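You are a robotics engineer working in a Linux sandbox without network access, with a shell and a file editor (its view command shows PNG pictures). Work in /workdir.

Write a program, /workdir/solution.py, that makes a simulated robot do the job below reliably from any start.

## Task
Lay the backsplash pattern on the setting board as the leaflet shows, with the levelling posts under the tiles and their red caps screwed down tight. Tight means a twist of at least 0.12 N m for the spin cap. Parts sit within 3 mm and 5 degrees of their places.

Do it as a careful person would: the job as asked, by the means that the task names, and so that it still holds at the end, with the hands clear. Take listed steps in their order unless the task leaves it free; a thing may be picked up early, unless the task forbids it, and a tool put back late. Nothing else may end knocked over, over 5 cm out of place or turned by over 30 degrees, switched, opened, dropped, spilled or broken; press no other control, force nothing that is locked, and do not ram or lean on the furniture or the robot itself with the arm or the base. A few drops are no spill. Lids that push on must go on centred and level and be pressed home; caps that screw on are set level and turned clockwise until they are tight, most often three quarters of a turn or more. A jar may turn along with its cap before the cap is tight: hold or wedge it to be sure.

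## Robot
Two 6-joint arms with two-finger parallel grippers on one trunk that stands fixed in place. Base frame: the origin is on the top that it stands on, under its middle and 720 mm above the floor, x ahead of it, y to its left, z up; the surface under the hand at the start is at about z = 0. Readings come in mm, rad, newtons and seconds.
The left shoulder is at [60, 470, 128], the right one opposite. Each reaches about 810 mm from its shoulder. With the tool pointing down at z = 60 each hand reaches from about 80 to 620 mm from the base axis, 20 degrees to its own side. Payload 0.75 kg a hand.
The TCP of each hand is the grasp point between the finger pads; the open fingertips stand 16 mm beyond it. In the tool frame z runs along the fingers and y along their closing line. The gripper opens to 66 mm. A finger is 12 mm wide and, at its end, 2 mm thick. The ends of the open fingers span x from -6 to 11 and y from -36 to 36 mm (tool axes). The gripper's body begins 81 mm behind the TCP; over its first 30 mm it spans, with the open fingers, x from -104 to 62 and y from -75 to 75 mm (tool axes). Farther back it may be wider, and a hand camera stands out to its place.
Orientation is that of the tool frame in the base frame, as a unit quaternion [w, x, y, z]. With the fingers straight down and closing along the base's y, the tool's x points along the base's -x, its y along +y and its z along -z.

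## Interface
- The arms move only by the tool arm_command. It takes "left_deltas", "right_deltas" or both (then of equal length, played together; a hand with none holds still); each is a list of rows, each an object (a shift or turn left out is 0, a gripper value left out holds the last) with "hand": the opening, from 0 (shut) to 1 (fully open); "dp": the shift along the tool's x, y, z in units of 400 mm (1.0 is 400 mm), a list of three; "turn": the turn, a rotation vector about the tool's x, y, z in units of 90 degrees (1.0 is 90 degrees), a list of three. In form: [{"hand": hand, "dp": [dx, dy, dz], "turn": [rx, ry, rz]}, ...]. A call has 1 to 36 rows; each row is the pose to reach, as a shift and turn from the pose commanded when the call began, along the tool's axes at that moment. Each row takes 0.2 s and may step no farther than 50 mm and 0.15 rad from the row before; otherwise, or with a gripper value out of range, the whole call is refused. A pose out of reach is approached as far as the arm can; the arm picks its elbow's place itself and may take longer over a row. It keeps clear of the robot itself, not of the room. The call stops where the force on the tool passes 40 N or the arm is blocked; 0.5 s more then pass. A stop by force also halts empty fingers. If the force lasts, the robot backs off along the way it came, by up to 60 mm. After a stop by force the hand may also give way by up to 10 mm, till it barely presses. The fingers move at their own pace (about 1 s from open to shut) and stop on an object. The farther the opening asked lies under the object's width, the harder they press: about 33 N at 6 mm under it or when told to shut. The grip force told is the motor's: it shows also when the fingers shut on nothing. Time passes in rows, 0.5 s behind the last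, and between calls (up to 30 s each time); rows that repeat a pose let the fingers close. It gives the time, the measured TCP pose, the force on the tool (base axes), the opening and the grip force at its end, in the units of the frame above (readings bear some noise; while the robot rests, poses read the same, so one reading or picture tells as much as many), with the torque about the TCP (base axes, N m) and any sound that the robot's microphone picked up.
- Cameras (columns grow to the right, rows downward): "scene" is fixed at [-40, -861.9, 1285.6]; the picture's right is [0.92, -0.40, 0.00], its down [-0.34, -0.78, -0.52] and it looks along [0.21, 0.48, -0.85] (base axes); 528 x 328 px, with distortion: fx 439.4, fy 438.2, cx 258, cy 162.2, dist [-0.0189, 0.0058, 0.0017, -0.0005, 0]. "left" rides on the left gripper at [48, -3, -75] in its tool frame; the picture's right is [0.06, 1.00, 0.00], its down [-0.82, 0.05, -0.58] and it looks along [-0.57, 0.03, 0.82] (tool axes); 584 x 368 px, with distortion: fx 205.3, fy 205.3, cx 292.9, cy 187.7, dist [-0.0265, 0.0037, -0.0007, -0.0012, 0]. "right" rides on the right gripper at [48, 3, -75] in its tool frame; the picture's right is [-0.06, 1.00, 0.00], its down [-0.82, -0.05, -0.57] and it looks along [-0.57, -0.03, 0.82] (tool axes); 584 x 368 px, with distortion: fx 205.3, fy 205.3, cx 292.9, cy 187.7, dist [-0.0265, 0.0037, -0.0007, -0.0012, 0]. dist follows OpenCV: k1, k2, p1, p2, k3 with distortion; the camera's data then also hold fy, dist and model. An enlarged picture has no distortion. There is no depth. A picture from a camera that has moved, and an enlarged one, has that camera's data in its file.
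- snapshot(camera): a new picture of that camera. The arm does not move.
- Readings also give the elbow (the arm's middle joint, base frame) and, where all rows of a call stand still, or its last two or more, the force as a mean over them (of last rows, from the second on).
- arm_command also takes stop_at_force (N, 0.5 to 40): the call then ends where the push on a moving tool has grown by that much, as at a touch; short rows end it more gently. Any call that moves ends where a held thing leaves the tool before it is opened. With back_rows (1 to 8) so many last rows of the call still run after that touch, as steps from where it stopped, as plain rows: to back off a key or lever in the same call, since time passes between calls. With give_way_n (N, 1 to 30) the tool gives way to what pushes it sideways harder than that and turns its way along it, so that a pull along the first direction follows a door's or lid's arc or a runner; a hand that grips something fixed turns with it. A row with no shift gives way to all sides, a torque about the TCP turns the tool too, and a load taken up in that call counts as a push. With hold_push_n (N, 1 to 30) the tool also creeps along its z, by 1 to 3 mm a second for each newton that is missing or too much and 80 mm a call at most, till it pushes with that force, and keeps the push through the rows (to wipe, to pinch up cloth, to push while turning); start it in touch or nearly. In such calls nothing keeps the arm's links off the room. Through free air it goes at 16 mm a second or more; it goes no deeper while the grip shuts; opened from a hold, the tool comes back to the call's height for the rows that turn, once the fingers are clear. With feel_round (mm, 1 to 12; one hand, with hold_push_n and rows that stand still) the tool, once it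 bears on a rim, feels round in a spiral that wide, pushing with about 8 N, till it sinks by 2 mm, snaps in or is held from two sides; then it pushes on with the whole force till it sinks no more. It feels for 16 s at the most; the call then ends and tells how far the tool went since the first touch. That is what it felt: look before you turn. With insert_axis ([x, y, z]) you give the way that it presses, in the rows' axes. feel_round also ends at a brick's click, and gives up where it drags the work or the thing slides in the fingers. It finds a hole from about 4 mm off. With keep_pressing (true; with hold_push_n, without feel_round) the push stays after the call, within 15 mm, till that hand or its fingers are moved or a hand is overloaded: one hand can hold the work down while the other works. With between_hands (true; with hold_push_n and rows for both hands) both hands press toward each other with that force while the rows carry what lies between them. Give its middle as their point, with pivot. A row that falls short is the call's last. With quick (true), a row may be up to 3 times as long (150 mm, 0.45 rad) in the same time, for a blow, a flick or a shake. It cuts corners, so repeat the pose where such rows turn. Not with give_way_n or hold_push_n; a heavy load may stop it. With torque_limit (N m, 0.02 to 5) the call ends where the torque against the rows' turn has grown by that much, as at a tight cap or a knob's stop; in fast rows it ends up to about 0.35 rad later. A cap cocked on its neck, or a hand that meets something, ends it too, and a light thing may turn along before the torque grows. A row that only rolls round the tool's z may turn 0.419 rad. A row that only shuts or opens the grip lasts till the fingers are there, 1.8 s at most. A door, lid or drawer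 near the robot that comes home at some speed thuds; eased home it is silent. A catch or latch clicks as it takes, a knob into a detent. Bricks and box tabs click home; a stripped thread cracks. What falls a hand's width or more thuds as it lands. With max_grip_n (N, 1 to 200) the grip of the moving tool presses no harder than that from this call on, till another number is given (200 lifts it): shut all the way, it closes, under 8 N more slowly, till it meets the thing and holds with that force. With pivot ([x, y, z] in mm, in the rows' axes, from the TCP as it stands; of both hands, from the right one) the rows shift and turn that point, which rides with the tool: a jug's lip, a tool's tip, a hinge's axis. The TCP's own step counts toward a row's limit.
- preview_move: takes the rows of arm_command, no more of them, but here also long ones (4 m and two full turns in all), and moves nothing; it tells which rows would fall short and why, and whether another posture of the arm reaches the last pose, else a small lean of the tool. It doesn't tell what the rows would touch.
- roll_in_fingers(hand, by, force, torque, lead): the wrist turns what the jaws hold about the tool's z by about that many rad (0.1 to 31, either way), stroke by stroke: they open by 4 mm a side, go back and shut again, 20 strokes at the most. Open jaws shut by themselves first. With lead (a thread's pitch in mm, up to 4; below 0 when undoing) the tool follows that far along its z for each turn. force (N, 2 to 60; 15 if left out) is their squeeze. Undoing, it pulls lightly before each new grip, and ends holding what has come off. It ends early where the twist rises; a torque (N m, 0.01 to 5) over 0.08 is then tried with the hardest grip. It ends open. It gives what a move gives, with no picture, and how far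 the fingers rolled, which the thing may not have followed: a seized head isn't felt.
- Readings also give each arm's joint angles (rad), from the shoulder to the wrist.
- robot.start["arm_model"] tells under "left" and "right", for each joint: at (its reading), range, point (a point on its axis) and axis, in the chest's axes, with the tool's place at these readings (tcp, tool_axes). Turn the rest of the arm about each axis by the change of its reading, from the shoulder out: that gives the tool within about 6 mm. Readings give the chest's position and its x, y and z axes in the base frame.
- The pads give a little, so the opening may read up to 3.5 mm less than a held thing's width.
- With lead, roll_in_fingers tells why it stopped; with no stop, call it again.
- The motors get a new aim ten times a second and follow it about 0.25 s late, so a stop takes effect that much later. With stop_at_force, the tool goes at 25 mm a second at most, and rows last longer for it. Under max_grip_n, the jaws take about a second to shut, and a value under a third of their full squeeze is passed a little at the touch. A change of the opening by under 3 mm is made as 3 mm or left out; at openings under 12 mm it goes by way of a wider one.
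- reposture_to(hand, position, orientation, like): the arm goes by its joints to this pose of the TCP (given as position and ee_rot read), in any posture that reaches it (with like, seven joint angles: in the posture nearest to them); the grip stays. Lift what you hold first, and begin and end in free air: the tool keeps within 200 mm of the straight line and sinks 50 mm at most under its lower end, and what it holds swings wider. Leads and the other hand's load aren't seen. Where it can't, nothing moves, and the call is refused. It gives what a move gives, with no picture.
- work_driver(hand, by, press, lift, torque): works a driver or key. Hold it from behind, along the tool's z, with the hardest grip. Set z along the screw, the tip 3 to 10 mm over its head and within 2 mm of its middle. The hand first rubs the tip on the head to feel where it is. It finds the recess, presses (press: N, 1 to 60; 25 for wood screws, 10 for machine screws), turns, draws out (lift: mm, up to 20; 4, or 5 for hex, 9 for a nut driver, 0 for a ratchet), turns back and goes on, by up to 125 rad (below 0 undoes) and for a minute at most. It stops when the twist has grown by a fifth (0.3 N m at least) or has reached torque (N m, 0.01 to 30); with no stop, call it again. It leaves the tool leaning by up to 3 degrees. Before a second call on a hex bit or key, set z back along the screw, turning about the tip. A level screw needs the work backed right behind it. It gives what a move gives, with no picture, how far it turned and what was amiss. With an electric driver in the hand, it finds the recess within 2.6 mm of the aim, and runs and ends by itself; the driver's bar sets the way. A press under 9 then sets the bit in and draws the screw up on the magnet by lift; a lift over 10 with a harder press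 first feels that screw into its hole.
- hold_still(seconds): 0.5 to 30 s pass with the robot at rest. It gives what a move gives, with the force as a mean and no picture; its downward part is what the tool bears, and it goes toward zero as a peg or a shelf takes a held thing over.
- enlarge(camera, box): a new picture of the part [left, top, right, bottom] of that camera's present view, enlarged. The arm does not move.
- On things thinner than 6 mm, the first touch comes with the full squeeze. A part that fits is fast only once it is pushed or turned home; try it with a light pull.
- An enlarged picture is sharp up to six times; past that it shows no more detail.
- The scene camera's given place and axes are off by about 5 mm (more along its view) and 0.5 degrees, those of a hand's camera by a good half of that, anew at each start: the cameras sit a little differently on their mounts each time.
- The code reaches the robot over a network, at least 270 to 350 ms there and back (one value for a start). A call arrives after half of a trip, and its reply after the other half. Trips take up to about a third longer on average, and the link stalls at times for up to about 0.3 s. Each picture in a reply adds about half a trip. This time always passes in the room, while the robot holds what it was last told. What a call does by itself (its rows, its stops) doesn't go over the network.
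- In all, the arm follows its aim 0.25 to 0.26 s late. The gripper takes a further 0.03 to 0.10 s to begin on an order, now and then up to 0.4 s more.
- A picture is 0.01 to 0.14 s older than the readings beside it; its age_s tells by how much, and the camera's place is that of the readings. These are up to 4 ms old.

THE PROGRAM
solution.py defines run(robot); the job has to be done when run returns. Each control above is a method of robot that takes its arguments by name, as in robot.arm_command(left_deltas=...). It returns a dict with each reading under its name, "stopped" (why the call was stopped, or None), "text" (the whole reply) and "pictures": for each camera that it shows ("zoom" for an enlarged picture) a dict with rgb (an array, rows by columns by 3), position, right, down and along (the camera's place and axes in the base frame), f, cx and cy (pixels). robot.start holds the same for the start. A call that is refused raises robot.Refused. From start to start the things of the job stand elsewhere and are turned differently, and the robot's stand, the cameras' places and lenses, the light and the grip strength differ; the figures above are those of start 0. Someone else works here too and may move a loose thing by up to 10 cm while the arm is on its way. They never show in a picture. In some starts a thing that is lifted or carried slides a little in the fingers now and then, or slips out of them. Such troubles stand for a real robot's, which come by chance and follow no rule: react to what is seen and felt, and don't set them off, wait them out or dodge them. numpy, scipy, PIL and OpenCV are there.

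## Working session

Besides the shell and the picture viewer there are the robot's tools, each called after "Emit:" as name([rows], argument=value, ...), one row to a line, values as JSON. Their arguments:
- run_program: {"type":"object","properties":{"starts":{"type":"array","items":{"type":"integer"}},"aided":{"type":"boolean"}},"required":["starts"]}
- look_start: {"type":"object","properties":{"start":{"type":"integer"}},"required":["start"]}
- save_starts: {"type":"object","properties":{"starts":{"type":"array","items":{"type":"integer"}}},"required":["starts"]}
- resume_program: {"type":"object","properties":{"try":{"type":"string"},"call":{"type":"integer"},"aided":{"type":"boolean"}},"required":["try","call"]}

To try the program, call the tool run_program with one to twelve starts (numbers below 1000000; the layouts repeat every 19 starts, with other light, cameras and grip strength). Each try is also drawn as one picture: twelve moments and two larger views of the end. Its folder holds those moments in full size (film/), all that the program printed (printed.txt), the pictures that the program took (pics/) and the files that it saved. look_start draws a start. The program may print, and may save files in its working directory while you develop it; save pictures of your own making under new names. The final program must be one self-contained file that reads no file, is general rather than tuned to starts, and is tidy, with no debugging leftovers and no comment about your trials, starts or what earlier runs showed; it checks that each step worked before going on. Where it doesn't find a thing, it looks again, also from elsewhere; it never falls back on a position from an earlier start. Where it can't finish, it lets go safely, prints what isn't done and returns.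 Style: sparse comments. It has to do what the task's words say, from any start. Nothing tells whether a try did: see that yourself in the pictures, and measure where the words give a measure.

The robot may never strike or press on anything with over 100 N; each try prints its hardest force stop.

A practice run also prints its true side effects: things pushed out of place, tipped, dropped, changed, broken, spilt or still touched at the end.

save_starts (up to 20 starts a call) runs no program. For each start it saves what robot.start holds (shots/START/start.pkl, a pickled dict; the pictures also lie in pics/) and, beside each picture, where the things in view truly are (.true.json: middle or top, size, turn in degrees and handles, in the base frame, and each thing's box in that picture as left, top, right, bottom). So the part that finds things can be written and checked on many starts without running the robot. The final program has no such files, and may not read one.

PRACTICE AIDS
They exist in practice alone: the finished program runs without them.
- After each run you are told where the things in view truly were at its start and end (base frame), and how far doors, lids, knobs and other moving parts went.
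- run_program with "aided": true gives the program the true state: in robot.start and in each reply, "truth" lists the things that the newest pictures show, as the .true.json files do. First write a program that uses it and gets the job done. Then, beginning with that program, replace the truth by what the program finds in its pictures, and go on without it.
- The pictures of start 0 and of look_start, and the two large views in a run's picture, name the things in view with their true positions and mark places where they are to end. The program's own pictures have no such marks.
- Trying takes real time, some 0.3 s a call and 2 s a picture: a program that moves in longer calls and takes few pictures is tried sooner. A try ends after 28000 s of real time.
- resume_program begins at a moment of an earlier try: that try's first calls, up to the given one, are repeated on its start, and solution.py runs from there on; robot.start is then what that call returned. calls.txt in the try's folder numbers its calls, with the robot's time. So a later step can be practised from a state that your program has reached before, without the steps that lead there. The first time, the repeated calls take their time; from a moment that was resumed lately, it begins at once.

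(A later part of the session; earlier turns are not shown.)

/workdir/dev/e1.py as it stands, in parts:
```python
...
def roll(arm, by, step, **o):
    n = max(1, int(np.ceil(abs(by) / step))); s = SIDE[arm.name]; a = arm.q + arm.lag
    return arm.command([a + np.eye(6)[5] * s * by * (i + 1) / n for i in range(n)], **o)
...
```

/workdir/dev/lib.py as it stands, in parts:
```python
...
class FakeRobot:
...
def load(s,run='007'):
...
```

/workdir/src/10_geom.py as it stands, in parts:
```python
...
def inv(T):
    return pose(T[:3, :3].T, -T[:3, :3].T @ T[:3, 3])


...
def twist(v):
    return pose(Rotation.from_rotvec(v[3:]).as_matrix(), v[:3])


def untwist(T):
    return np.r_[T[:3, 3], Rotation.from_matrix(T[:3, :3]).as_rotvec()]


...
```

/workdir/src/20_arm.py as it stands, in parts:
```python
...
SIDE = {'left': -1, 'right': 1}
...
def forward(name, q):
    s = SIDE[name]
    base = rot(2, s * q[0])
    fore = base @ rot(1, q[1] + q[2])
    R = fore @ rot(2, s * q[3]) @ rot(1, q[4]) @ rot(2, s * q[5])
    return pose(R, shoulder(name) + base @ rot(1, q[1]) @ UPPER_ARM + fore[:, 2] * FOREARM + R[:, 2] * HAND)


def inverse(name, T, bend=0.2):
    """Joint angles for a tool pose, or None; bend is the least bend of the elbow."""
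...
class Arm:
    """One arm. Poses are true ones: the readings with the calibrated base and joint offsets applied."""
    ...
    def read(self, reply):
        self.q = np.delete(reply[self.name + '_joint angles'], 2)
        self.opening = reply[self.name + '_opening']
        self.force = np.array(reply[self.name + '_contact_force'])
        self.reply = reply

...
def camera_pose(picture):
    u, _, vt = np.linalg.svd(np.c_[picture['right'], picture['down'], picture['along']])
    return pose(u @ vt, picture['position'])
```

```bash
cd /workdir; cat src/80_job.py dev/j1.py dev/e1.py dev/rec.py dev/lib.py
```

```text
# ---------------------------------------------------------------- the job

# Place, height, yaw and lean of the right hand; mirrored for the left.
SURVEY = ((330, -110, 230, 1.57, 0.3), (350, -130, 230, 1.57, 0), (350, -250, 240, 1.57, 0), (350, -370, 240, 1.57, 0),
          (370, -490, 240, 1.57, 0), (380, -610, 240, 1.57, 0), (440, -420, 240, 0, 0.25), (400, -230, 240, 0, 0.25),
          (300, -330, 240, 0, 0), (190, -200, 240, 0, 0))
REST = (260, -560, 240, 0.3)


def close_up(arm, shape, T, margin=12.0):
    """An enlarged picture of the place where a part should be."""
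    here = copy.copy(arm.wide)
    here.q = arm.q
    here.locate()
    uv = here.pixels(apply(T, box(*(shape.size[:2] + 2 * margin), 0, shape.size[2])))
    low, high = np.clip([uv.min(0) - 4, uv.max(0) + 4], 0, (here.width - 1, here.height - 1))
    return arm.look([*low, *high] if (high - low).min() > 20 else None)


class Job:
    def __init__(self, robot):
        self.robot, self.arms = robot, [Arm(robot, name) for name in ('right', 'left')]
        self.board, self.loose, self.laid = None, [], []
        self.out = set(self.arms)

    # -- getting about

    def things(self, without=None):
        return fixtures(self.board) + [(part.shape, part.pose) for part in self.loose + self.laid if part is not without]

    def terrain(self, without=None):
        return Terrain(self.board, self.things(without))

    def park(self, arm):
        if arm in self.out:
            for T in route(arm, mirrored(arm, *REST), self.terrain()):
                arm.move(T, hand=OPEN)
            self.out.discard(arm)

    def travel(self, arm, goal, load=(), **options):
        for other in self.arms:
            if other is not arm:
                self.park(other)
        self.out.add(arm)
        stops = route(arm, goal, self.terrain(), load)
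        done = all(arm.move(T, **options) for T in stops)
        if not done:
            say('  travel stopped', arm.reply['text'][:300])
        return done

    # -- finding things

    def get_bearings(self):
        """Calibrates both arms on the board and finds the parts."""
        self.board = max((seek_board(arm.wide) for arm in self.arms), key=lambda found: found[1])[0]
        boards, views = [], []
        for arm in self.arms:
            sightings = []
            for dx, dy, *rest in CALIBRATION:
                T = within_reach(arm, mirrored(arm, self.board[0, 3] + dx, SIDE[arm.name] * self.board[1, 3] + dy, *rest))
                if T is not None and self.travel(arm, T, hand=OPEN):
                    sightings.append(Sighting(arm.look()))
            sightings = [sighting for sighting in sightings if sighting.good]
            if len(sightings) < 4:
                raise Trouble('the setting board was not found')
            boards.append(calibrate(arm, sightings))
            self.board = flat(*boards[0][:2, 3], BED_HEIGHT, yaw_of(boards[0]))
            arm.base = self.board @ inv(boards[-1])
            views += self.views_from(arm, SURVEY)
        self.board = flat(*np.mean([T[:2, 3] for T in boards], axis=0), BED_HEIGHT, np.mean([yaw_of(T) for T in boards]))
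        for arm, T in zip(self.arms, boards):
            arm.base = self.board @ inv(T)
        for view in views:
            view.locate()
        self.take_stock(views)

    def views_from(self, arm, stations):
        poses = [within_reach(arm, mirrored(arm, *station)) for station in stations]
        return [arm.look() for T in poses if T is not None and self.travel(arm, T, hand=OPEN)]

    def survey(self, near=None):
        """Looks over the table anew, all of it or the part near a point."""
        views = []
        for arm in sorted(self.arms, key=lambda arm: arm not in self.out):
            spots = [apply(mirrored(arm, *station), (-10, 0, station[2]))[:2] for station in SURVEY]
            views += self.views_from(arm, [s for s, spot in zip(SURVEY, spots) if near is None or np.linalg.norm(spot - near) < 240])
        self.take_stock(views, near)

    def take_stock(self, views, near=None):
        x, y = self.board[:2, 3]
        low, high = np.array([40, y - 640]), np.array([x + 420, y + 640])
        if near is not None:
            low, high = np.maximum(low, near - 230), np.minimum(high, near + 230)
        grid = Grid(low, high, 1.5)
        found, known = find_parts(views, grid, fixtures(self.board) + [(part.shape, part.pose) for part in self.laid])
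        if near is not None:
            found = [part for part in found if np.linalg.norm(part.at - near) < 160]
            found = distinct(found + [part for part in self.loose if np.linalg.norm(part.at - near) >= 160], 0.0)
        found.sort(key=lambda part: -part.score)
        self.loose = [part for kind in KINDS for part in [part for part in found if part.kind == kind][:self.wanted(kind)]]
        say('stock', near, len(self.loose), [(p.kind[:2], *p.at.astype(int).tolist(), round(float(p.score), 2)) for p in self.loose])

    def wanted(self, kind):
        return STOCK[kind] - sum(part.kind == kind for part in self.laid)

    def inspect(self, arm, part):
        """Measures a part that lies under the hand; tells whether it is there."""
        view = close_up(arm, part.shape, part.pose)
        blockers = [(shape, T) for shape, T in self.things(part) if shape is BOARD or shape is CAP]
        T, share = fit_part([view], part.shape, part.pose, spread(2.5, 0.3, 0.1, 4 if part.shape.period else 0.1), blockers)
        say('  inspect', part.kind, 'share %.2f' % share, untwist(inv(part.pose) @ T) * (1, 1, 1, 57, 57, 57))
        self.robot.note('inspect', part.kind, T, share)
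        if share > 0.6:
            part.pose, part.score = flat(*T[:2, 3], part.pose[2, 3].round(), yaw_of(T)), 2.0
        return share > 0.6

    # -- handling

    def plan(self, kind, target):
        """The part to fetch, its grasp, the grasp at the far end, and whether that end is the target."""
        shape = KINDS[kind]
        upright = [(part.shape, part.pose) for part in self.laid if part.shape in (POST, CAP)]
        ground = Terrain(self.board, fixtures(self.board) + [(part.shape, part.pose) for part in self.loose] + upright)
        goal, leans = (raised(target, 22), (0.0,)) if shape is CAP else (target, LEANS[:7])
        gives = grasps(shape, goal, ground, ways_to_hold(self.arms, shape, leans), laying=True)
        choices = []
        for part in (part for part in self.loose if part.kind == kind):
            terrain = self.terrain(part)
            takes = grasps(shape, part.pose, terrain, [way for way in ways_to_hold(self.arms, shape) if way not in part.failed])
            choices.append((best_pair(takes, gives), part, takes, terrain))
        choices.sort(key=lambda choice: choice[0][0])
        for (cost, take, give), part, takes, terrain in choices:
            relay = best_relay(shape, takes, gives, terrain) if cost > 5 else (np.inf, None, None)
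            if relay[0] + 4 < cost:
                return part, relay[1], relay[2], False
            if take is not None:
                return part, take, give, True
        return None

    def pick(self, part, grasp):
        """Takes the part up; returns its pose in the tool's frame, or None."""
        arm, before = grasp.arm, part.pose
        if not self.travel(arm, raised(grasp.pose @ grasp.tool, HOVER), hand=grasp.opening):
            part.failed.add(grasp.way)
            return None
        if not self.inspect(arm, part):
            self.survey(part.at)
            return None
        shift = untwist(inv(before) @ part.pose)
        if np.hypot(*shift[:2]) > 5 or abs(shift[5]) > 0.12:
            return None
        lying = part.pose @ inv(before) @ grasp.pose
        tool = lying @ grasp.tool
        above = raised(tool, part.shape.size[2] * (part.shape is not POST) + 11 * (part.shape is POST) - HOLDS[part.shape][1] + 5)
        arm.move(above, 12)
        arm.settle(above, (grasp.opening - grasp.width) / 7, 2.0, 3)
        arm.move(tool, 5)
        arm.settle(tool, 2.0, 0.7, 3)
        miss = arm.miss(tool)
        if miss[2] > -2.5:
            arm.grip(0.0)
        say('  pick miss', miss[:3], 'opening', arm.opening, 'force', arm.reply[arm.name + '_gripper_force'])
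        held = pads_square(inv(arm.tool) @ lying)
        if not grasp.width - 4.5 < arm.opening < grasp.width + 2.5:
            arm.grip(grasp.opening)
            arm.move(raised(tool, HOVER), 15)
            part.tries += 1
            if part.tries % 2 == 0:
                part.failed.add(grasp.way)
            return None
        self.loose.remove(part)
        arm.move(raised(tool, 6), 5)
        arm.move(raised(tool, HOVER), 15)
        return self.in_hand(arm, part, held)

    def in_hand(self, arm, part, held):
        """Measures how the part sits in the fingers; None if it is gone."""
        if arm.opening < HOLDS[part.shape][0] - (2.6 if part.shape is POST else 5):
            say('  gone', arm.opening)
            return None
        view = close_up(arm, part.shape, arm.tool @ held, 6)
        for slack in (1, 3):
            limits = np.r_[1.2 * slack, 0.4, 0.5 * slack ** 1.5, np.radians([0.5, 1.2 * slack, 0.7])]
            T, share = fit_part([view], part.shape, view.tool @ held, limits)
            say('  in hand', 'share %.2f' % share, untwist(inv(view.tool @ held) @ T) * (1, 1, 1, 57, 57, 57), arm.opening)
            self.robot.note('hand', part.kind, T, share, held)
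            if share > 0.72:
                break
        return inv(view.tool) @ T if share > 0.55 else held

    def let_go(self, arm, part, play):
        arm.grip(HOLDS[part.shape][0] + play)
        here = arm.tool
        arm.move(raised(here, 8), 4)
        arm.move(within_reach(arm, raised(here, HOVER), 0.25), 12)

    def set_down(self, part, held, grasp):
        """Puts the part on a free spot of the table."""
        arm, tool = grasp.arm, grasp.pose @ inv(held)
        self.travel(arm, raised(tool, HOVER), apply(held, underside(part.shape)))
        arm.move(raised(tool, 6), 12)
        arm.move(raised(tool, -1), 3)
        arm.settle(raised(tool, -0.5), 5.0, 1.0, 2)
        T = arm.tool @ held
        part.pose = flat(*T[:2, 3], 0, yaw_of(T))
        part.failed = set()
        self.loose.append(part)
        self.let_go(arm, part, grasp.opening - grasp.width)

    def board_from(self, arm, load):
        """The board's pose as this hand's camera sees it from where it is."""
        view = arm.look()
        blockers = [(part.shape, part.pose) for part in self.laid] + [(shape, view.tool @ held) for shape, held in load]
        T, count, share = fit_board(view, self.board, spread(0.7, 0.4, 0.15, 0.15), (3, 2), blockers)
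        say('  board', count, '%.2f' % share, untwist(inv(self.board) @ T) * (1, 1, 1, 57, 57, 57))
        return T if count > 40 and share > 0.6 else self.board

    def dodge(self, place, shape):
        """Shift and turn that keep a tile 1 mm off the posts beside its place."""
        beside = [(y - place[1, 3], np.sign(place[0, 3] - x)) for x, y in RECESSES
                  if abs(x - place[0, 3]) < 30 and abs(y - place[1, 3]) < shape.size[0] / 2 + 8]
        if len(beside) == 2:
            return 0.0, -beside[0][1] / beside[0][0]
        return (beside[0][1] if beside else 0.0), 0.0

    def lay(self, part, held, grasp, place):
        """Sets the held part into its place on the board."""
        arm, shape = grasp.arm, part.shape
        place = flat(*place[:3, 3], yaw_of(inv(self.board) @ grasp.pose))
        hover = raised(self.board @ place, HOVER + 8 * (shape is CAP)) @ inv(held)
        self.travel(arm, within_reach(arm, hover, 0.25), apply(held, underside(shape)))
        held = self.in_hand(arm, part, held)
        if held is None:
            return False
        board = self.board_from(arm, [(shape, held)])
        {POST: self.set_post, CAP: self.screw_cap}.get(shape, self.set_tile)(arm, part, held, board, place)
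        view = close_up(arm, shape, board @ place)
        T, share = fit_part([view], shape, board @ place, spread(1.5, 1.0, 1.5, 2.0 if shape.period else 0.1),
                            [(other.shape, other.pose) for other in self.laid if other.shape in (POST, CAP) and shape is not CAP])
        off = untwist(inv(board @ place) @ T)
        say('  laid share %.2f' % share, off * (1, 1, 1, 57, 57, 57))
        self.robot.note('laid', part.kind, T, share, board @ place)
        part.pose = self.board @ place
        self.laid.append(part)
        return True

    def set_tile(self, arm, part, held, board, place):
        shift, turn = self.dodge(place, part.shape)

        def at(height, away):
            return board @ flat(place[0, 3] + shift * away, place[1, 3], height, yaw_of(place) + turn * away) @ inv(held)

        if shift or turn:
            arm.move(at(37, 2.5), 8)
            arm.settle(at(37, 2.5), 1.3, 3.0, 2)
        arm.move(at(16, 2.0), 10)
        arm.settle(at(16, 2.0), 0.9, 2.0, 3)
        m = arm.miss(at(16, 2.0))
        arm.move(at(6, 1.0), 5)
        arm.settle(at(6, 1.0), 0.9, 2.0, 2)
        m1 = arm.miss(at(6, 1.0))
        arm.move(at(-2, 0.0), 3)
        say('  tile miss', m[:3], m1[:3], 'down', arm.miss(at(0, 0)) * (1, 1, 1, 57, 57, 57), arm.force)
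        self.let_go(arm, part, 2.0)

    def set_post(self, arm, part, held, board, place):
        goal = board @ place @ inv(held)
        arm.move(raised(goal, 9), 12)
        arm.settle(raised(goal, 9), 0.4, 1.0, 6)
        m = arm.miss(raised(goal, 9))
        arm.move(raised(goal, -2), 3)
        say('  post miss', m[:3], 'down', arm.miss(goal) * (1, 1, 1, 57, 57, 57), arm.force)
        if arm.miss(goal)[2] < -1.5:
            arm.command([arm.q + arm.lag] * 2, hold_push_n=4, feel_round=3, insert_axis=(arm.tool[:3, :3].T @ -UP).tolist())
            say('  felt', arm.miss(goal) * (1, 1, 1, 57, 57, 57), arm.reply['stopped'], arm.reply['text'][:260])
        self.let_go(arm, part, 10.0)

    def screw_cap(self, arm, part, held, board, place):
        goal = board @ place @ inv(held)
        arm.move(raised(goal, 25), 12)
        arm.settle(raised(goal, 25), 0.4, 1.0, 6)
        say('  cap above', arm.miss(raised(goal, 25))[:3])
        for z in (18, 12, 6, 0):
            arm.move(raised(goal, z), 3)
            say('  cap down', z, arm.miss(goal) * (1, 1, 1, 57, 57, 57), arm.force)
            if arm.miss(goal)[2] < -z - 3:
                break
        self.robot.note('cap')
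        arm.look()
        for _ in range(2):
            arm.read(self.robot.roll_in_fingers(hand=arm.name, by=12, force=15, torque=0.18, lead=2.0))
            say('  rolled', arm.miss(goal)[:3], arm.reply['text'][:400])
            if arm.reply['stopped']:
                break
        self.let_go(arm, part, 14.0)

    def put(self, kind, place):
        """Brings one part of a kind to its place."""
        for _ in range(10):
            if sum(part.kind == kind for part in self.loose) == 0:
                self.survey()
            plan = self.plan(kind, self.board @ place)
            if plan is None:
                break
            part, take, give, direct = plan
            say('%.0f' % self.arms[0].reply['time_s'], kind, part.at.astype(int), take.arm.name, take.way[1:], 'open', take.opening,
                'to', give.pose[:2, 3].astype(int), direct)
            held = self.pick(part, take)
            if held is None:
                if part not in self.loose:
                    self.survey(part.at)
            elif not direct:
                self.set_down(part, held, give)
            elif self.lay(part, held, give, place):
                return
            else:
                self.survey()
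        raise Trouble('a %s could not be brought to its place' % KINDS[kind].name)


def pads_square(held):
    """The pose in the tool's frame that a part takes once the pads have closed on it."""
    y = np.array([0.0, np.sign(held[1, 1]), 0.0])
    z = held[:3, 2] * (1, 0, 1) / np.hypot(held[0, 2], held[2, 2])
    return pose(np.c_[np.cross(y, z), y, z], held[:3, 3] * (1, 0, 1))
def run(robot):
    robot = Rec(robot)
    try:
        job = Job(robot); job.get_bearings()
        for kind, x, y in PATTERN:
            checkpoint(job); job.put(kind, seat(kind, x, y))
        for a in job.arms: job.park(a)
    except Exception as e:
        say(_tb.format_exc()); print('FAIL', repr(e)[:200])
    finally:
        robot.save(); print('real', round(_tm.time() - robot.t0))
def cap_truth(arm):
    return [(t['centre'], t['yaw'], t['tilt'], {k: v for k, v in t.items() if k not in ('name','centre','size','yaw','tilt','foot_top_z')}) for t in arm.reply.get('truth') or [] if 'cap' in t['name'] and np.hypot(*(np.array(t['centre'][:2]) - arm.tool[:2, 3])) < 20]
def extra(arm): return [l for l in arm.reply['text'].split('\n') if not l.startswith(('left', 'right', 'chest', 'time'))]
def roll(arm, by, step, **o):
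    n = max(1, int(np.ceil(abs(by) / step))); s = SIDE[arm.name]; a = arm.q + arm.lag
    return arm.command([a + np.eye(6)[5] * s * by * (i + 1) / n for i in range(n)], **o)
def screw_cap(self, arm, part, held, board, place):
    goal = board @ place @ inv(held); s = SIDE[arm.name]
    rep = lambda w: say('   ', w, 't %.0f q5 %.3f lag %.3f' % (arm.reply['time_s'], s * arm.q[5], s * arm.lag[5]), 'tz', arm.reply[arm.name + '_wrist_torque'], -arm.miss(goal)[:3], 'f', arm.force[2], 'o', arm.opening, cap_truth(arm), extra(arm))
    arm.move(raised(goal, 25), 12); arm.settle(raised(goal, 25), 0.7, 1.5, 3)
    arm.move(raised(goal, 0), 4); rep('down')
    for stroke in range(9):
        ok = True
        while ok and s * arm.q[5] < 2.5:
            ok = roll(arm, min(1.8, 2.7 - s * arm.q[5]), 0.2, torque_limit=0.12); rep('turn')
        if not ok:
            for i in range(10):
                if s * arm.q[5] > 2.95: break
                roll(arm, 0.05, 0.05); rep('  creep')
                if abs(arm.reply[arm.name + '_wrist_torque'][2]) > (0.35, 0.6, 2)[len(self.laid) - 14]: break
            else: ok = True
            if not ok and s * arm.q[5] < 2.95: break
        arm.grip(36); rep('open')
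        roll(arm, -2.7 - s * arm.q[5], 0.4); rep('back')
        arm.grip(0); rep('shut')
    arm.grip(40); rep('end')
    roll(arm, -s * arm.q[5], 0.4)
    self.let_go(arm, part, 14.0)
Job.screw_cap = screw_cap
def run(robot):
    robot = Rec(robot)
    try:
        robot.start.setdefault('pictures', {})
        first = _pk.load(open('/workdir/shots/14/start.pkl', 'rb')); now = robot.start
        robot.start = first; job = Job(robot); restore(job, _pk.load(open('/workdir/runs/010_start14/state14.pkl', 'rb')))
        r = robot.hold_still(seconds=0.5)
        for a in job.arms: a.read(r)
        for kind, x, y in PATTERN[14:]:
            checkpoint(job); job.put(kind, seat(kind, x, y))
    except Exception as e:
        say(_tb.format_exc()); print('FAIL', repr(e)[:200])
    finally:
        robot.save(); print('real', round(_tm.time() - robot.t0))

import pickle as _pk, time as _tm, os as _os, traceback as _tb, io as _io
np.set_printoptions(precision=2, suppress=True, linewidth=200)
class Rec:
    def __init__(s, robot): s._r = robot; s.start = robot.start; s.Refused = robot.Refused; s.log = [('start', {}, robot.start)]; s.t0 = _tm.time(); s.n = 0
    def __getattr__(s, name):
        def f(**k):
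            s.n += 1
            r = getattr(s._r, name)(**k); s.log.append((name, k, r)); return r
        return f
    def note(s, what, *a): s.log.append(('note', what, a))
    def save(s): _pk.dump(s.log, open('log.pkl', 'wb'))
_out = open('out.txt', 'w')
def say(*a): print(*a, file=_out, flush=True)
def job_state(job):
    pt = lambda p: (p.kind, p.pose, p.score)
    return dict(board=job.board, loose=[pt(p) for p in job.loose], laid=[pt(p) for p in job.laid], out=[a.name for a in job.out],
                arms={a.name: (a.base, a.offset, a.mount, a.told_mount, a.lag) for a in job.arms})
def restore(job, st):
    job.board = st['board']; job.loose = [Part(*p) for p in st['loose']]; job.laid = [Part(*p) for p in st['laid']]
    job.out = {a for a in job.arms if a.name in st['out']}
    for a in job.arms: a.base, a.offset, a.mount, a.told_mount, a.lag = st['arms'][a.name]
def checkpoint(job):
    job.robot.note('state', job_state(job)); say('CHECKPOINT', len(job.laid), 'call', job.robot.n)
    _pk.dump(job_state(job), open('state%d.pkl' % len(job.laid), 'wb'))
import glob,pickle,sys,time,json,os
exec(''.join(open(f).read() for f in sorted(glob.glob('/workdir/src/*.py'))))
np.set_printoptions(precision=2,suppress=True,linewidth=220)
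class FakeRobot:
    def __init__(s,start): s.start=start
def views_of(log):
    """rebuild the arms and the views of a log (uncalibrated)"""
    rb=FakeRobot(log[0][2]); arms={n:Arm(rb,n) for n in SIDE}; out=[]; truth={}
    for i,(name,k,r) in enumerate(log):
        if name=='note': out.append((i,k,r)); continue
        if 'left_joint angles' in r:
            for a in arms.values(): a.read(r)
        if name in('snapshot','enlarge') and k['camera'] in arms:
            a=arms[k['camera']]; p=r['pictures']['zoom' if name=='enlarge' else a.name]
            q=inverse(a.name,camera_pose(p)@inv(a.told_mount),0.02)
            if q is not None and np.abs(wrap(q-a.q)).max()<.05: a.q=a.q+wrap(q-a.q)
            v=View(p,a); v.index=i; v.zoom=name=='enlarge'; v.truth=r.get('truth'); out.append((i,'view',v))
    return arms,out
def draw(view,shape,T,img=None,k=2,col=None):
    if img is None: img=cv2.resize(view.rgb,None,fx=k,fy=k,interpolation=cv2.INTER_CUBIC)
    P,D,o=shape.edges(apply(inv(T),view.eye))
    dots(img,view.pixels(apply(T,P[o])),k,col or (0,255,0)); dots(img,view.pixels(apply(T,P[~o])),k,col or (255,255,0))
    return img
def dots(img,uv,k=1,col=(0,255,0),r=12):
    for u in uv:
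        if np.abs(u).max()<5000: cv2.circle(img,(int(round(((u[0]+.5)*k-.5)*16)),int(round(((u[1]+.5)*k-.5)*16))),r,col,-1,cv2.LINE_AA,4)
    return img
def sheet(ims,cols=3,flip=True,out='/tmp/m.png',labels=None):
    H=max(i.shape[0] for i in ims);W=max(i.shape[1] for i in ims); o=np.zeros((H*((len(ims)+cols-1)//cols),W*cols,3),np.uint8)
    for n,i in enumerate(ims):
        if i.ndim==2: i=np.dstack([i]*3)
        o[n//cols*H:n//cols*H+i.shape[0],n%cols*W:n%cols*W+i.shape[1]]=i[::-1,::-1] if flip else i
        if labels: cv2.putText(o,str(labels[n]),(n%cols*W+3,n//cols*H+14),0,0.45,(255,255,0),1,cv2.LINE_AA)
    cv2.imwrite(out,o[...,::-1])
def shape_of(name): return POST if 'post' in name else CAP if 'cap' in name else TRIM if 'trim' in name else SQUARE if 'square' in name else LONG
def true_pose(t): return flat(t['centre'][0],t['centre'][1],t['foot_top_z'][0],np.radians(t['yaw']))
def load(s,run='007'):
    arms,ev=views_of(pickle.load(open(f'/workdir/runs/{run}_start{s}/log.pkl','rb')))
    B,c=pickle.load(open('/tmp/calib.pkl','rb'))[s]
    for n,a in arms.items():
        a.offset,a.mount=c[n][:2]
        if len(c[n])>2: a.base=c[n][2]
    out={}
    for (i,k,r),(j,k2,v) in zip(ev,ev[1:]):
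        if k2=='view' and k!='view': v.locate(); v.note=r; out.setdefault(k,[]).append(v)
    out['truth']=[r[0] for i,k,r in ev if k=='truth'][0]
    return arms,B,out
def kind_of(n): return 'post' if 'post' in n else 'cap' if 'cap' in n else 'trim' if 'trim' in n else n.split()[0]
def job_log(run,s):
    """calibrated views and notes of a job run"""
    log=pickle.load(open(f'/workdir/runs/{run}_start{s}/log.pkl','rb')); arms,ev=views_of(log)
    st=[r[0] for i,k,r in ev if k=='state'][0]
    for n,a in arms.items(): a.base,a.offset,a.mount=st['arms'][n][:3]
    last=None; notes=[]
    for i,k,r in ev:
        if k=='view': r.locate(); last=r
        else: notes.append((i,k,r,last))
    return log,arms,st['board'],notes,[r for i,k,r in ev if k=='view']
```

View /workdir/start0/pics/000_scene.png

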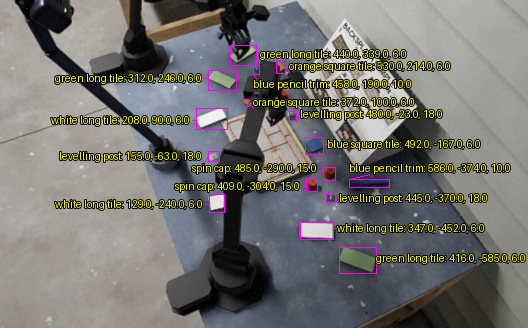

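```bash
cd /workdir; grep -v -e '^  board' -e CHECKPOINT -e '^stock' runs/010_start14/out.txt | cut -c1-170 | head -130
```

```text
76 post [ 391 -191] right (0, 0.12) open 17.7 to [300  53] True
  inspect post share 0.98 [-0.18 -0.1   0.07  0.   -0.    0.04]
  pick miss [ 0.11 -0.75 -0.51] opening 2.7 force 23.4
  in hand share 0.00 [0. 0. 0. 0. 0. 0.] 2.7
  in hand share 0.00 [0. 0. 0. 0. 0. 0.] 2.7
  in hand share 0.00 [0. 0. 0. 0. 0. 0.] 2.7
  in hand share 0.00 [0. 0. 0. 0. 0. 0.] 2.7
  post miss [0.46 0.3  0.93] down [ 0.04  0.39 -6.01 -0.06 -0.19 -0.01] [-2.4 -6.3 11.7]
  felt [ 1.22  1.91 -5.54 -1.29  1.19 -0.2 ] None time_s: 214.0
left_position: [256.0, 554.4, 240.4]
left_ee_rot: [-0.021, 0.18, 0.983, 0.003]
left_contact_force: [1.0, -0.2, 1.1]
left_mean force: [1.6, 0.34, 0.13]
left_wrist_torque: [0.03, -0.05, 0.04]
left_opening: 66.0
left_gripper_force: 0.1
left_joint an
  laid share 0.65 [-0.51  0.83 -0.3   0.04 -0.39  0.08]
219 post [ 466 -152] right (0, 0.12) open 17.7 to [ 300 -105] True
  inspect post share 0.94 [-0.68 -0.32  0.1   0.    0.01  1.66]
  pick miss [-0.5   0.07  1.05] opening 2.7 force 23.0
  in hand share 0.00 [0. 0. 0. 0. 0. 0.] 2.7
  in hand share 0.00 [0. 0. 0. 0. 0. 0.] 2.7
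  in hand share 0.00 [0. 0. 0. 0. 0. 0.] 2.7
  in hand share 0.00 [0. 0. 0. 0. 0. 0.] 2.7
  post miss [ 0.16  0.56 -0.96] down [-2.64 -2.92 -7.05 -0.85  0.79  0.04] [-0.9 -1.6 15.8]
  felt [-4.04  2.11 -2.58 -1.62  1.1  -0.71] None time_s: 275.1
left_position: [256.0, 554.6, 240.7]
left_ee_rot: [-0.02, 0.18, 0.983, 0.003]
left_contact_force: [0.6, -0.3, 0.2]
left_mean force: [0.21, -0.16, -0.01]
left_wrist_torque: [-0.03, 0.01, 0.0]
left_opening: 66.0
left_gripper_force: 0.0
left_joint a
  laid share 0.46 [ 0.63 -0.97  0.05  0.51  0.02  1.01]
280 post [ 648 -301] right (0, -0.36) open 17.7 to [353 -52] True
  inspect post share 0.96 [ 0.79 -1.11  0.05  0.01 -0.    3.11]
  pick miss [ 0.84 -0.38 -1.34] opening 2.7 force 22.7
  in hand share 0.00 [0. 0. 0. 0. 0. 0.] 2.7
  in hand share 0.00 [0. 0. 0. 0. 0. 0.] 2.7
  in hand share 0.00 [0. 0. 0. 0. 0. 0.] 2.4
  in hand share 0.00 [0. 0. 0. 0. 0. 0.] 2.4
  post miss [-0.45 -0.31 -0.07] down [-2.07 -0.34 -7.83 -0.62  0.51 -0.31] [-5.6 -8.  14.3]
  felt [-1.97  0.55 -6.89 -1.07  0.73  1.58] None time_s: 347.8
left_position: [255.9, 554.7, 240.8]
left_ee_rot: [-0.02, 0.181, 0.983, 0.003]
left_contact_force: [0.2, 0.1, 0.3]
left_mean force: [-0.03, 0.02, 0.04]
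left_wrist_torque: [-0.05, -0.04, 0.0]
left_opening: 66.0
left_gripper_force: 0.0
left_joint a
  laid share 0.73 [ 0.09  1.98  0.21 -0.62 -0.75  0.2 ]
353 trim [471 432] left (0, 0.0) open 32.0 to [418  66] True
  inspect trim share 0.91 [-0.75 -0.28  0.09 -0.    0.   -0.18]
  pick miss [ 0.32 -0.77  0.5 ] opening 17.4 force 23.1
  in hand share 0.94 [-0.23 -0.74 -0.36  0.25  0.1  -0.23] 17.4
  in hand share 0.97 [-0.06 -0.03 -0.16  0.03 -0.34  0.3 ] 17.4
  tile miss [-1.7 -1.6  0.1] [ 0.51  0.31 -0.57] down [ 0.3   0.2  -0.69 -0.04  0.16 -0.08] [-0.9  0.3  9.1]
  laid share 0.82 [ 0.8   0.15 -0.61 -0.1   0.29  0.02]
360 trim [ 532 -259] right (0, 0.0) open 32.0 to [418 -65] True
  inspect trim share 0.94 [-1.13 -0.41  0.1  -0.    0.    0.11]
  pick miss [0.66 0.96 0.23] opening 17.4 force 22.9
  in hand share 0.93 [-0.15 -0.02 -0.34 -0.02 -0.1  -0.15] 17.4
  in hand share 0.93 [ 0.35  0.35 -0.15 -0.13 -0.26  0.42] 17.4
  tile miss [-0.83 -1.03  0.07] [-1.06  0.35  0.85] down [-0.25  0.36 -0.92 -0.06 -0.03 -0.12] [7.8 8.5 1.6]
  laid share 0.90 [-0.46 -0.75  0.81  0.02  0.6  -0.05]
445 green [362 324] left (0, 0.0) open 62.0 to [380  80] True
  inspect green share 0.99 [-0.13 -0.32  0.01  0.    0.01 -0.09]
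  pick miss [-1.58  0.27 -0.22] opening 47.4 force 22.9
  in hand share 0.98 [ 0.04 -0.52  0.29  0.03 -0.48  0.01] 47.4
  in hand share 0.90 [ 0.    0.05  0.18 -0.04 -0.07  0.01] 47.4
  tile miss [ 0.09 -0.69  1.49] [-0.24 -0.28 -1.85] down [ 0.03  0.52 -0.19  0.49  0.06  0.13] [-1.1  1.   6.9]
  laid share 0.93 [ 0.3  -0.14 -0.17 -0.05 -0.23 -0.04]
452 orange [129  71] right (0, 0.12) open 62.0 to [380   0] True
  inspect orange share 0.94 [-0.13  0.05 -0.21  0.    0.01 -0.05]
  pick miss [-0.38  0.75  0.55] opening 47.1 force 23.1
  in hand share 1.00 [ 0.27  0.17 -0.38  0.14 -0.02 -0.25] 47.1
  in hand share 0.99 [ 0.08 -0.02 -0.18  0.03 -0.02 -0.  ] 47.1
  tile miss [ 0.01  0.33 -1.57] [ 0.8  -0.1   1.92] down [ 0.14 -0.9   1.02  0.14 -0.04 -0.1 ] [-1.2 -1.7  5.9]
  laid share 0.84 [ 0.16 -0.18  0.15  0.08 -0.71  0.05]
540 white [ 215 -401] right (0, 0.0) open 62.0 to [380 -78] True
  inspect white share 0.99 [ 0.12  0.11  0.21 -0.   -0.01 -0.4 ]
  pick miss [-0.89 -0.17  0.18] opening 47.4 force 22.9
  in hand share 0.99 [-0.42  0.13 -0.2  -0.02 -0.   -0.02] 47.4
  in hand share 0.99 [ 0.02 -0.03  0.02 -0.02 -0.07  0.05] 47.4
  tile miss [0.62 0.53 1.09] [0.5  0.06 0.78] down [ 0.77  0.08  0.91 -0.02 -0.04  0.09] [1.6 2.  7. ]
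  laid share 0.99 [ 0.34  0.44  0.08  0.13 -0.28  0.  ]
580 blue [186 -71] left (0, 0.0) open 62.0 to [327 106] True
  inspect blue share 0.93 [ 0.38 -0.38 -0.13  0.01  0.    0.15]
  pick miss [-0.29 -1.19  1.98] opening 47.1 force 23.4
  in hand share 0.95 [-0.25 -0.14 -0.3  -0.07  0.38  0.21] 47.1
  in hand share 0.93 [ 0.02 -0.18 -0.34 -0.    0.17  0.04] 47.1
  tile miss [ 0.33 -0.43  0.85] [ 0.13 -0.44  1.96] down [-0.21  0.99 -1.21  0.09  0.26 -0.15] [ 1.4 -2.1  4.2]
  laid share 0.73 [ 2.01 -0.24  0.11  0.02  0.41 -0.04]
587 white [231 300] left (0, 0.0) open 62.0 to [327  27] True
  inspect white share 0.99 [0.05 0.02 0.11 0.   0.01 0.15]
  pick miss [-0.28  0.49 -2.87] opening 62.1 force 0.1
587 white [231 300] left (0, 0.0) open 62.0 to [327  27] True
  inspect white share 0.99 [ 0.26 -0.21  0.06  0.    0.01  0.  ]
  pick miss [-0.43 -0.23  0.24] opening 47.4 force 22.9
  in hand share 0.98 [ 0.76 -0.47  0.47  0.08 -0.15  0.37] 47.4
  in hand share 0.38 [ 0.25  0.64 -0.23 -0.07 -0.01 -0.26] 47.4
  in hand share 0.89 [-0.01 -0.06 -5.95  0.    0.42 -0.08] 47.4
  tile miss [-0.19 -0.1   0.3 ] [-0.15 -0.49  1.49] down [-3.3   0.6  -1.36  0.59  0.16 -0.21] [ 1.1 -1.  -0.8]
  laid share 0.99 [ 0.06 -0.41  0.   -0.07  0.21 -0.07]
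587 green [ 258 -225] right (0, 0.0) open 62.0 to [327 -78] True
  inspect green share 0.99 [ 0.08 -0.02 -0.17 -0.    0.01 -0.08]
  pick miss [-0.41  0.28  0.25] opening 47.4 force 23.0
  in hand share 0.98 [ 0.41  0.08 -0.5   0.08 -0.03 -0.12] 47.4
  in hand share 0.98 [ 0.    0.06 -0.31 -0.   -0.26  0.11] 47.4
  tile miss [ 0.2   0.83 -1.5 ] [-0.41 -0.18 -0.02] down [-1.5  -0.04 -1.62 -0.02  0.25 -0.39] [-0.5  0.1  7.8]
  laid share 0.98 [ 0.09 -0.24  0.24  0.06  0.2   0.4 ]
740 white [ 380 -331] right (0, 0.12) open 62.0 to [274  80] True
  inspect white share 0.97 [-0.47 -0.   -0.25  0.   -0.02  0.01]
  pick miss [-0.19 -0.23 -0.03] opening 47.4 force 23.0
  in hand share 0.98 [ 0.64  0.1  -0.07  0.07 -0.11 -0.13] 47.4
  in hand share 0.74 [-0.62 -0.48 -0.99  0.18  3.08  0.53] 47.4
  tile miss [-0.2  -0.54 -1.82] [ 0.03  0.55 -0.69] down [ 0.24 -0.58 -3.39 -0.55 -0.18  0.18] [ 3.8  8.1 10.8]
  laid share 0.98 [ 0.05  0.59 -0.39  0.02  0.11  0.06]
788 green [510 283] left (0, 0.12) open 62.0 to [274 -25] True
  inspect green share 0.95 [-0.84 -0.34 -0.31  0.   -0.03  0.01]
  pick miss [-0.67  0.22 -0.11] opening 47.4 force 23.0
  in hand share 0.99 [ 0.14 -0.44 -0.25  0.12 -0.02  0.15] 47.4
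  travel stopped time_s: 815.9
left_position: [513.3, 283.8, 104.6]
left_ee_rot: [0.041, 0.343, 0.939, 0.011]
left_contact_force: [-7.7, 3.2, -1.8]
left_wrist_torque: [-0.17, -0.29, 0.0]
```

```bash
cd /workdir; for s in 1 3 11 14; do echo == $s; grep -h -e 'tile miss' runs/010_start$s/out.txt | sed 's/.*down//' | cut -c1-90; grep -c 'pick miss' runs/010_start$s/out.txt; grep -e gone -e 'travel stopped' runs/010_start$s/out.txt | cut -c1-120; done
```

```text
== 1
 [-1.15 -0.15  0.55  0.08  0.39 -0.04] [ 1.9 -2.3  6.7]
 [-1.5  -0.76 -1.29 -0.44  0.39  0.09] [ 8.2  7.4 12.7]
 [-1.38  1.16 -0.52  0.39  0.04  0.19] [ 3.  -3.5  5.1]
 [ 0.73  0.39 -0.17  0.14  0.05 -0.09] [-3.6  5.2  6.6]
 [-1.26 -1.94 -3.11 -0.43  0.28 -0.21] [-2.1 -2.2  5. ]
 [-0.42  0.47  0.31  0.22  0.03 -0.09] [ 2.3 -4.5  8. ]
 [-1.6   0.77  0.39  0.49  0.23 -0.04] [ 4.6 -6.3  8.3]
 [-1.   -0.08 -0.25 -0.07  0.28 -0.2 ] [0.3 0.8 4.8]
 [-1.34  0.32  0.74  0.04  0.16 -0.16] [3.  9.9 9. ]
 [-0.94  0.99  1.   -0.03  0.25 -0.01] [0.3 0.8 5.9]
 [-0.15 -0.39 -0.17 -0.13 -0.04 -0.05] [-1.5 -2.8  7.4]
20
  travel stopped time_s: 580.0
  gone 0.0
== 3
 [-0.04 -0.22 -0.7   0.02  0.07  0.29] [ 1.3 -2.4  6.4]
 [-1.47 -0.79  0.05 -0.09  0.17  0.29] [1.2 0.8 5.1]
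 [-0.08  1.21 -2.73  0.23  0.19 -0.07] [ 2.2 -2.7  3.2]
 [ 0.56 -0.23  0.07  0.06  0.17 -0.26] [ 4.7 -5.2  5.7]
 [-1.03 -0.35 -0.66 -0.33  0.37  0.16] [4.3 3.8 3.1]
 [-0.1  -0.65 -3.76 -0.53  0.33 -0.18] [4.9 9.  2.8]
 [ -3.22   1.63 -11.52   1.6    0.55  -0.17] [ 0.3  0.5 20.4]
 [-1.64 -0.2  -0.19 -0.29  0.32  0.02] [2.  2.  9.5]
15
  gone 0.0
  travel stopped time_s: 791.7
  gone 0.0
== 11
 [-0.6   0.12 -0.31  0.11  0.39  0.11] [ 3.5 -4.4  5.4]
 [-0.1  -1.76 -1.91 -0.58 -0.   -0.33] [3.6 3.1 6. ]
 [-0.89 -0.2  -0.17  0.13  0.18 -0.07] [ 2.4 -2.1  5.6]
 [-1.51  0.24 -1.06  0.01  0.29  0.33] [ 7.6 -9.7 11.3]
 [-0.27 -0.59 -0.45 -0.1   0.1   0.26] [1.2 1.  4. ]
 [-0.7   1.04 -0.45  0.32  0.17 -0.  ] [0.9 0.2 5.7]
 [-2.02  0.4  -0.24  0.31  0.04 -0.02] [1.4 0.7 4.3]
 [-0.25 -1.14  0.81 -0.23  0.26 -0.31] [1.6 2.1 8.8]
12
== 14
 [ 0.3   0.2  -0.69 -0.04  0.16 -0.08] [-0.9  0.3  9.1]
 [-0.25  0.36 -0.92 -0.06 -0.03 -0.12] [7.8 8.5 1.6]
 [ 0.03  0.52 -0.19  0.49  0.06  0.13] [-1.1  1.   6.9]
 [ 0.14 -0.9   1.02  0.14 -0.04 -0.1 ] [-1.2 -1.7  5.9]
 [ 0.77  0.08  0.91 -0.02 -0.04  0.09] [1.6 2.  7. ]
 [-0.21  0.99 -1.21  0.09  0.26 -0.15] [ 1.4 -2.1  4.2]
 [-3.3   0.6  -1.36  0.59  0.16 -0.21] [ 1.1 -1.  -0.8]
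 [-1.5  -0.04 -1.62 -0.02  0.25 -0.39] [-0.5  0.1  7.8]
 [ 0.24 -0.58 -3.39 -0.55 -0.18  0.18] [ 3.8  8.1 10.8]
 [-0.23  0.59 -0.51 -0.01  0.03 -0.05] [ 1.3 -2.4  6.1]
 [-0.12  0.44  0.5   0.02 -0.    0.  ] [0.9 0.6 7.6]
21
  travel stopped time_s: 815.9
  gone 0.0
```

```bash
cd /workdir; cat > /tmp/t20.py <<'E'
exec(open('/workdir/dev/lib.py').read())
log=pickle.load(open('runs/010_start14/log.pkl','rb'))
rb=FakeRobot(log[0][2]); arms={n:Arm(rb,n) for n in SIDE}
D=[];E=[];Q=[]
for name,k,r in log:
    if name in('snapshot','enlarge') and k['camera'] in arms and 'left_position' in r:
        n=k['camera']; a=arms[n]; p=r['pictures']['zoom' if name=='enlarge' else n]
        q=inverse(n,camera_pose(p)@inv(a.told_mount),0.02); qr=np.delete(r[n+'_joint angles'],2)
        D.append(forward(n,q)[:3,3]-r[n+'_position']); E.append(forward(n,q)[:3,3]-forward(n,qr)[:3,3]); Q.append(q-qr)
D,E,Q=map(np.array,(D,E,Q)); print(len(D)); print(D.mean(0),D.std(0)); print(E.mean(0),E.std(0)); print(Q.mean(0)*1e3,Q.std(0)*1e3)
print([k for k in log[5][2]]); print(log[-1][0], log[400][2].get('text') if log[400][0]!='note' else '')
for name,k,r in log:
    if name=='enlarge': print(r.keys(), {a:b for a,b in r['pictures']['zoom'].items() if a!='rgb'}, r['pictures']['zoom']['rgb'].shape); break
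E
python3 /tmp/t20.py; ls runs/010_start14 | head -40
```

```text
0
nan nan
nan nan
nan nan
['stopped', 'text', 'taken', 'truth', 'pictures']
arm_command time_s: 689.4
left_position: [336.8, 30.4, 47.1]
left_ee_rot: [-0.014, 0.735, 0.677, 0.025]
left_contact_force: [0.1, -0.1, 0.8]
left_mean force: [-0.91, 1.21, -0.68]
left_wrist_torque: [0.04, 0.16, 0.03]
left_opening: 50.4
left_gripper_force: 0.0
left_joint angles: [1.026, 0.689, 0.0, 1.136, -0.045, 1.354, -0.618]
left_elbow: [183.2, 268.0, 322.1]
right_position: [254.9, -562.1, 238.7]
right_ee_rot: [-0.012, -0.152, 0.988, -0.01]
right_contact_force: [-1.8, 0.6, -1.3]
right_mean force: [-1.41, 0.29, -0.76]
right_wrist_torque: [0.01, -0.06, 0.0]
right_opening: 66.0
right_gripper_force: 0.1
right_joint angles: [-0.414, -0.468, 0.0, 1.986, -0.03, 1.632, -0.723]
right_elbow: [-14.9, -437.0, 423.0]
left joints allow a turn about the tool's z of: [2.443, -3.665]
chest position: [0.1, -0.1, 127.9]
chest axes: [[1.0, 0.0, 0.0], [0.0, 1.0, 0.0], [0.0, 0.0, 1.0]]
dict_keys(['stopped', 'text', '3.23 times; it has an f, cx and cy of its own', 'truth', 'pictures']) {'position': array([ 340.2, -192.5,  133.2]), 'right': array([-0.03,  1.  , -0.04]), 'down': array([0.73, 0.05, 0.68]), 'along': array([ 0.68, -0.01, -0.73]), 'f': 663.1, 'cx': 294.4, 'cy': 384.0, 'age_s': 0.039} (372, 584, 3)
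calls.txt
film
film.png
log.pkl
out.txt
pics
printed.txt
solution.py
state0.pkl
state1.pkl
state10.pkl
state11.pkl
state12.pkl
state13.pkl
state14.pkl
state15.pkl
state16.pkl
state2.pkl
state3.pkl
state4.pkl
state5.pkl
state6.pkl
state7.pkl
state8.pkl
state9.pkl/tmp/t20.py:10: RuntimeWarning: Mean of empty slice.
  D,E,Q=map(np.array,(D,E,Q)); print(len(D)); print(D.mean(0),D.std(0)); print(E.mean(0),E.std(0)); print(Q.mean(0)*1e3,Q.std(0)*1e3)
numpy/_core/_methods.py:144: RuntimeWarning: invalid value encountered in scalar divide
  ret = ret.dtype.type(ret / rcount)
numpy/_core/_methods.py:222: RuntimeWarning: Degrees of freedom <= 0 for slice
  ret = _var(a, axis=axis, dtype=dtype, out=out, ddof=ddof,
numpy/_core/_methods.py:180: RuntimeWarning: invalid value encountered in divide
  arrmean = um.true_divide(arrmean, div, out=arrmean,
numpy/_core/_methods.py:214: RuntimeWarning: invalid value encountered in scalar divide
  ret = ret.dtype.type(ret / rcount)
```

```bash
cd /workdir; cat > /tmp/t20.py <<'E'
exec(open('/workdir/dev/lib.py').read())
log=pickle.load(open('runs/010_start14/log.pkl','rb'))
rb=FakeRobot(log[0][2]); arms={n:Arm(rb,n) for n in SIDE}
D=[];E=[];Q=[];F=[];last=log[0][2]
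for name,k,r in log:
    if name=='arm_command': last=r
    if name in('snapshot','enlarge') and k['camera'] in arms:
        n=k['camera']; a=arms[n]; p=r['pictures']['zoom' if name=='enlarge' else n]
        q=inverse(n,camera_pose(p)@inv(a.told_mount),0.02); qr=np.delete(last[n+'_joint angles'],2)
        D.append(forward(n,q)[:3,3]-last[n+'_position']); E.append(forward(n,q)[:3,3]-forward(n,qr)[:3,3]); Q.append(q-qr)
        F.append(np.r_[name=='enlarge',n=='left',forward(n,qr)[:3,3]-last[n+'_position']])
D,E,Q,F=map(np.array,(D,E,Q,F)); print(len(D))
for z in (0,1):
  for l in (0,1):
    m=(F[:,0]==z)&(F[:,1]==l); print('zoom',z,'left',l,m.sum(),'pic-pos',D[m].mean(0),D[m].std(0),'pic-fk',E[m].std(0),'fk-pos',F[m,2:].mean(0),F[m,2:].std(0),Q[m].std(0)*1e3)
for name,k,r in log:
    if name=='enlarge': p=r['pictures']['zoom']; print(repr(p['position'].tolist()),p['right'].tolist()); break
for name,k,r in log:
    if name=='snapshot': p=r['pictures'][k['camera']]; print(repr(p['position'].tolist()),p['right'].tolist()); break
print(log[400][2]['truth'][:2])
E
python3 /tmp/t20.py
```

```text
151
zoom 0 left 0 41 pic-pos [ 0.24  0.23 -0.  ] [0.31 0.37 0.23] pic-fk [0.33 0.4  0.32] fk-pos [ 0.02 -0.02 -0.07] [0.25 0.23 0.31] [0.91 1.26 2.08 0.73 1.39 0.9 ]
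zoom 0 left 1 35 pic-pos [ 0.44  0.04 -0.42] [0.71 0.43 0.28] pic-fk [0.71 0.46 0.42] fk-pos [ 0.02  0.08 -0.17] [0.25 0.27 0.32] [1.24 1.47 2.62 1.27 1.78 1.38]
zoom 1 left 0 46 pic-pos [0.34 0.3  0.12] [0.32 0.41 0.23] pic-fk [0.35 0.41 0.34] fk-pos [-0.01 -0.07 -0.11] [0.26 0.28 0.32] [1.03 1.26 2.47 0.66 1.34 1.1 ]
zoom 1 left 1 29 pic-pos [ 0.49  0.09 -0.26] [0.58 0.36 0.29] pic-fk [0.59 0.44 0.4 ] fk-pos [-0.05 -0.   -0.04] [0.28 0.24 0.35] [0.86 1.25 2.64 1.08 1.57 1.18]
[340.2, -192.5, 133.2] [-0.0283, 0.9987, -0.0416]
[283.0, -49.0, 272.9] [0.0607, 0.9981, -0.0085]
[{'name': 'white long tile', 'centre': [328.0, 27.0, 28.0], 'size': [101.0, 48.0, 12.0], 'yaw': 90.0, 'tilt': 0, 'foot_top_z': [22.0, 34.0]}, {'name': 'green long tile', 'centre': [259.0, -226.0, 6.0], 'size': [101.0, 48.0, 12.0], 'yaw': 132.0, 'tilt': 0, 'foot_top_z': [0.0, 12.0]}]
```

```bash
cd /workdir; cat > /tmp/t21.py <<'E'
exec(open('/workdir/dev/lib.py').read())
np.set_printoptions(precision=3)
for s in (14,1,3,11):
  log=pickle.load(open(f'runs/010_start{s}/log.pkl','rb')); last=log[0][2]; R={n:[] for n in SIDE}
  for name,k,r in log:
    if name=='arm_command': last=r
    if name in('snapshot','enlarge') and k['camera'] in SIDE:
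        n=k['camera']; p=r['pictures']['zoom' if name=='enlarge' else n]
        R[n].append((camera_pose(p),np.delete(last[n+'_joint angles'],2),np.array(last[n+'_position']),last[n+'_ee_rot']))
  for n in SIDE:
    M=np.array([untwist(inv(forward(n,q))@C) for C,q,p,e in R[n]]); m=M.mean(0); mount=twist(m)
    D=np.array([(C@inv(mount))[:3,3]-p for C,q,p,e in R[n]])
    Q=np.array([inverse(n,C@inv(mount),0.02)-q for C,q,p,e in R[n]])
    A=np.array([Rotation.from_matrix((C@inv(mount))[:3,:3].T@Rotation.from_quat(np.roll(e,-1)).as_matrix()).as_rotvec() for C,q,p,e in R[n]])
    print(s,n,m[:3],m[3:].round(4).tolist(),'pic-pos',D.mean(0),D.std(0),'dq',Q.mean(0)*1e3,Q.std(0)*1e3,'quat',A.std(0)*1e3)
E
python3 /tmp/t21.py
```

```text
14 left [ 47.074  -2.94  -74.954] [-0.4911, -0.462, 1.4599] pic-pos [ 0.161 -0.289 -0.124] [0.353 0.382 0.281] dq [ 0.439  1.354 -2.027 -0.117  0.625  0.428] [1.174 1.211 2.21  0.632 1.531 1.354] quat [0.872 0.925 0.767]
14 right [ 47.142   2.837 -75.919] [-0.4696, -0.4992, 1.5762] pic-pos [ 0.238  0.328 -0.065] [0.266 0.391 0.239] dq [ 0.274  1.428 -2.383 -0.088  0.677  0.333] [0.907 1.201 2.378 0.667 1.218 0.938] quat [1.055 0.909 0.738]
1 left [ 48.024  -2.594 -74.735] [-0.4903, -0.4618, 1.4582] pic-pos [ 0.068  0.486 -0.095] [0.367 0.27  0.237] dq [-0.888 -0.607  0.967  0.266 -0.042 -0.891] [1.035 1.378 1.974 0.761 1.054 1.027] quat [1.035 1.003 0.747]
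1 right [ 47.884   3.257 -76.105] [-0.4701, -0.498, 1.5747] pic-pos [-0.399 -0.141 -0.105] [0.289 0.376 0.228] dq [ 0.16  -0.835  1.297  0.545 -0.327  0.013] [1.089 1.247 2.099 0.771 1.302 1.014] quat [0.864 1.113 0.937]
3 left [ 48.019  -3.069 -74.866] [-0.4918, -0.4619, 1.4595] pic-pos [-0.29   0.305 -0.133] [0.229 0.303 0.213] dq [ 0.186 -1.795  2.649 -0.478 -1.455  0.173] [1.262 1.359 2.602 0.983 1.732 1.313] quat [1.145 1.245 0.95 ]
3 right [ 47.892   2.8   -75.998] [-0.4695, -0.5002, 1.5751] pic-pos [ 0.026 -0.352 -0.066] [0.288 0.212 0.219] dq [-0.453 -0.943  1.3   -0.242 -1.11  -0.399] [1.171 1.123 1.573 1.111 1.246 1.382] quat [1.457 1.2   0.867]
11 left [ 47.873  -3.018 -75.016] [-0.4905, -0.4613, 1.4595] pic-pos [-0.358  0.332 -0.153] [0.261 0.352 0.245] dq [ 0.053 -0.889  1.299 -0.395  0.184  0.149] [0.931 1.253 1.636 1.173 1.147 1.018] quat [1.123 1.119 1.097]
11 right [ 47.787   2.866 -75.836] [-0.47, -0.4993, 1.5754] pic-pos [-0.096 -0.288 -0.057] [0.223 0.233 0.283] dq [-0.674 -1.024  1.574  0.71  -0.964 -0.856] [1.283 1.195 2.192 0.943 1.604 1.197] quat [1.235 1.454 1.313]
```

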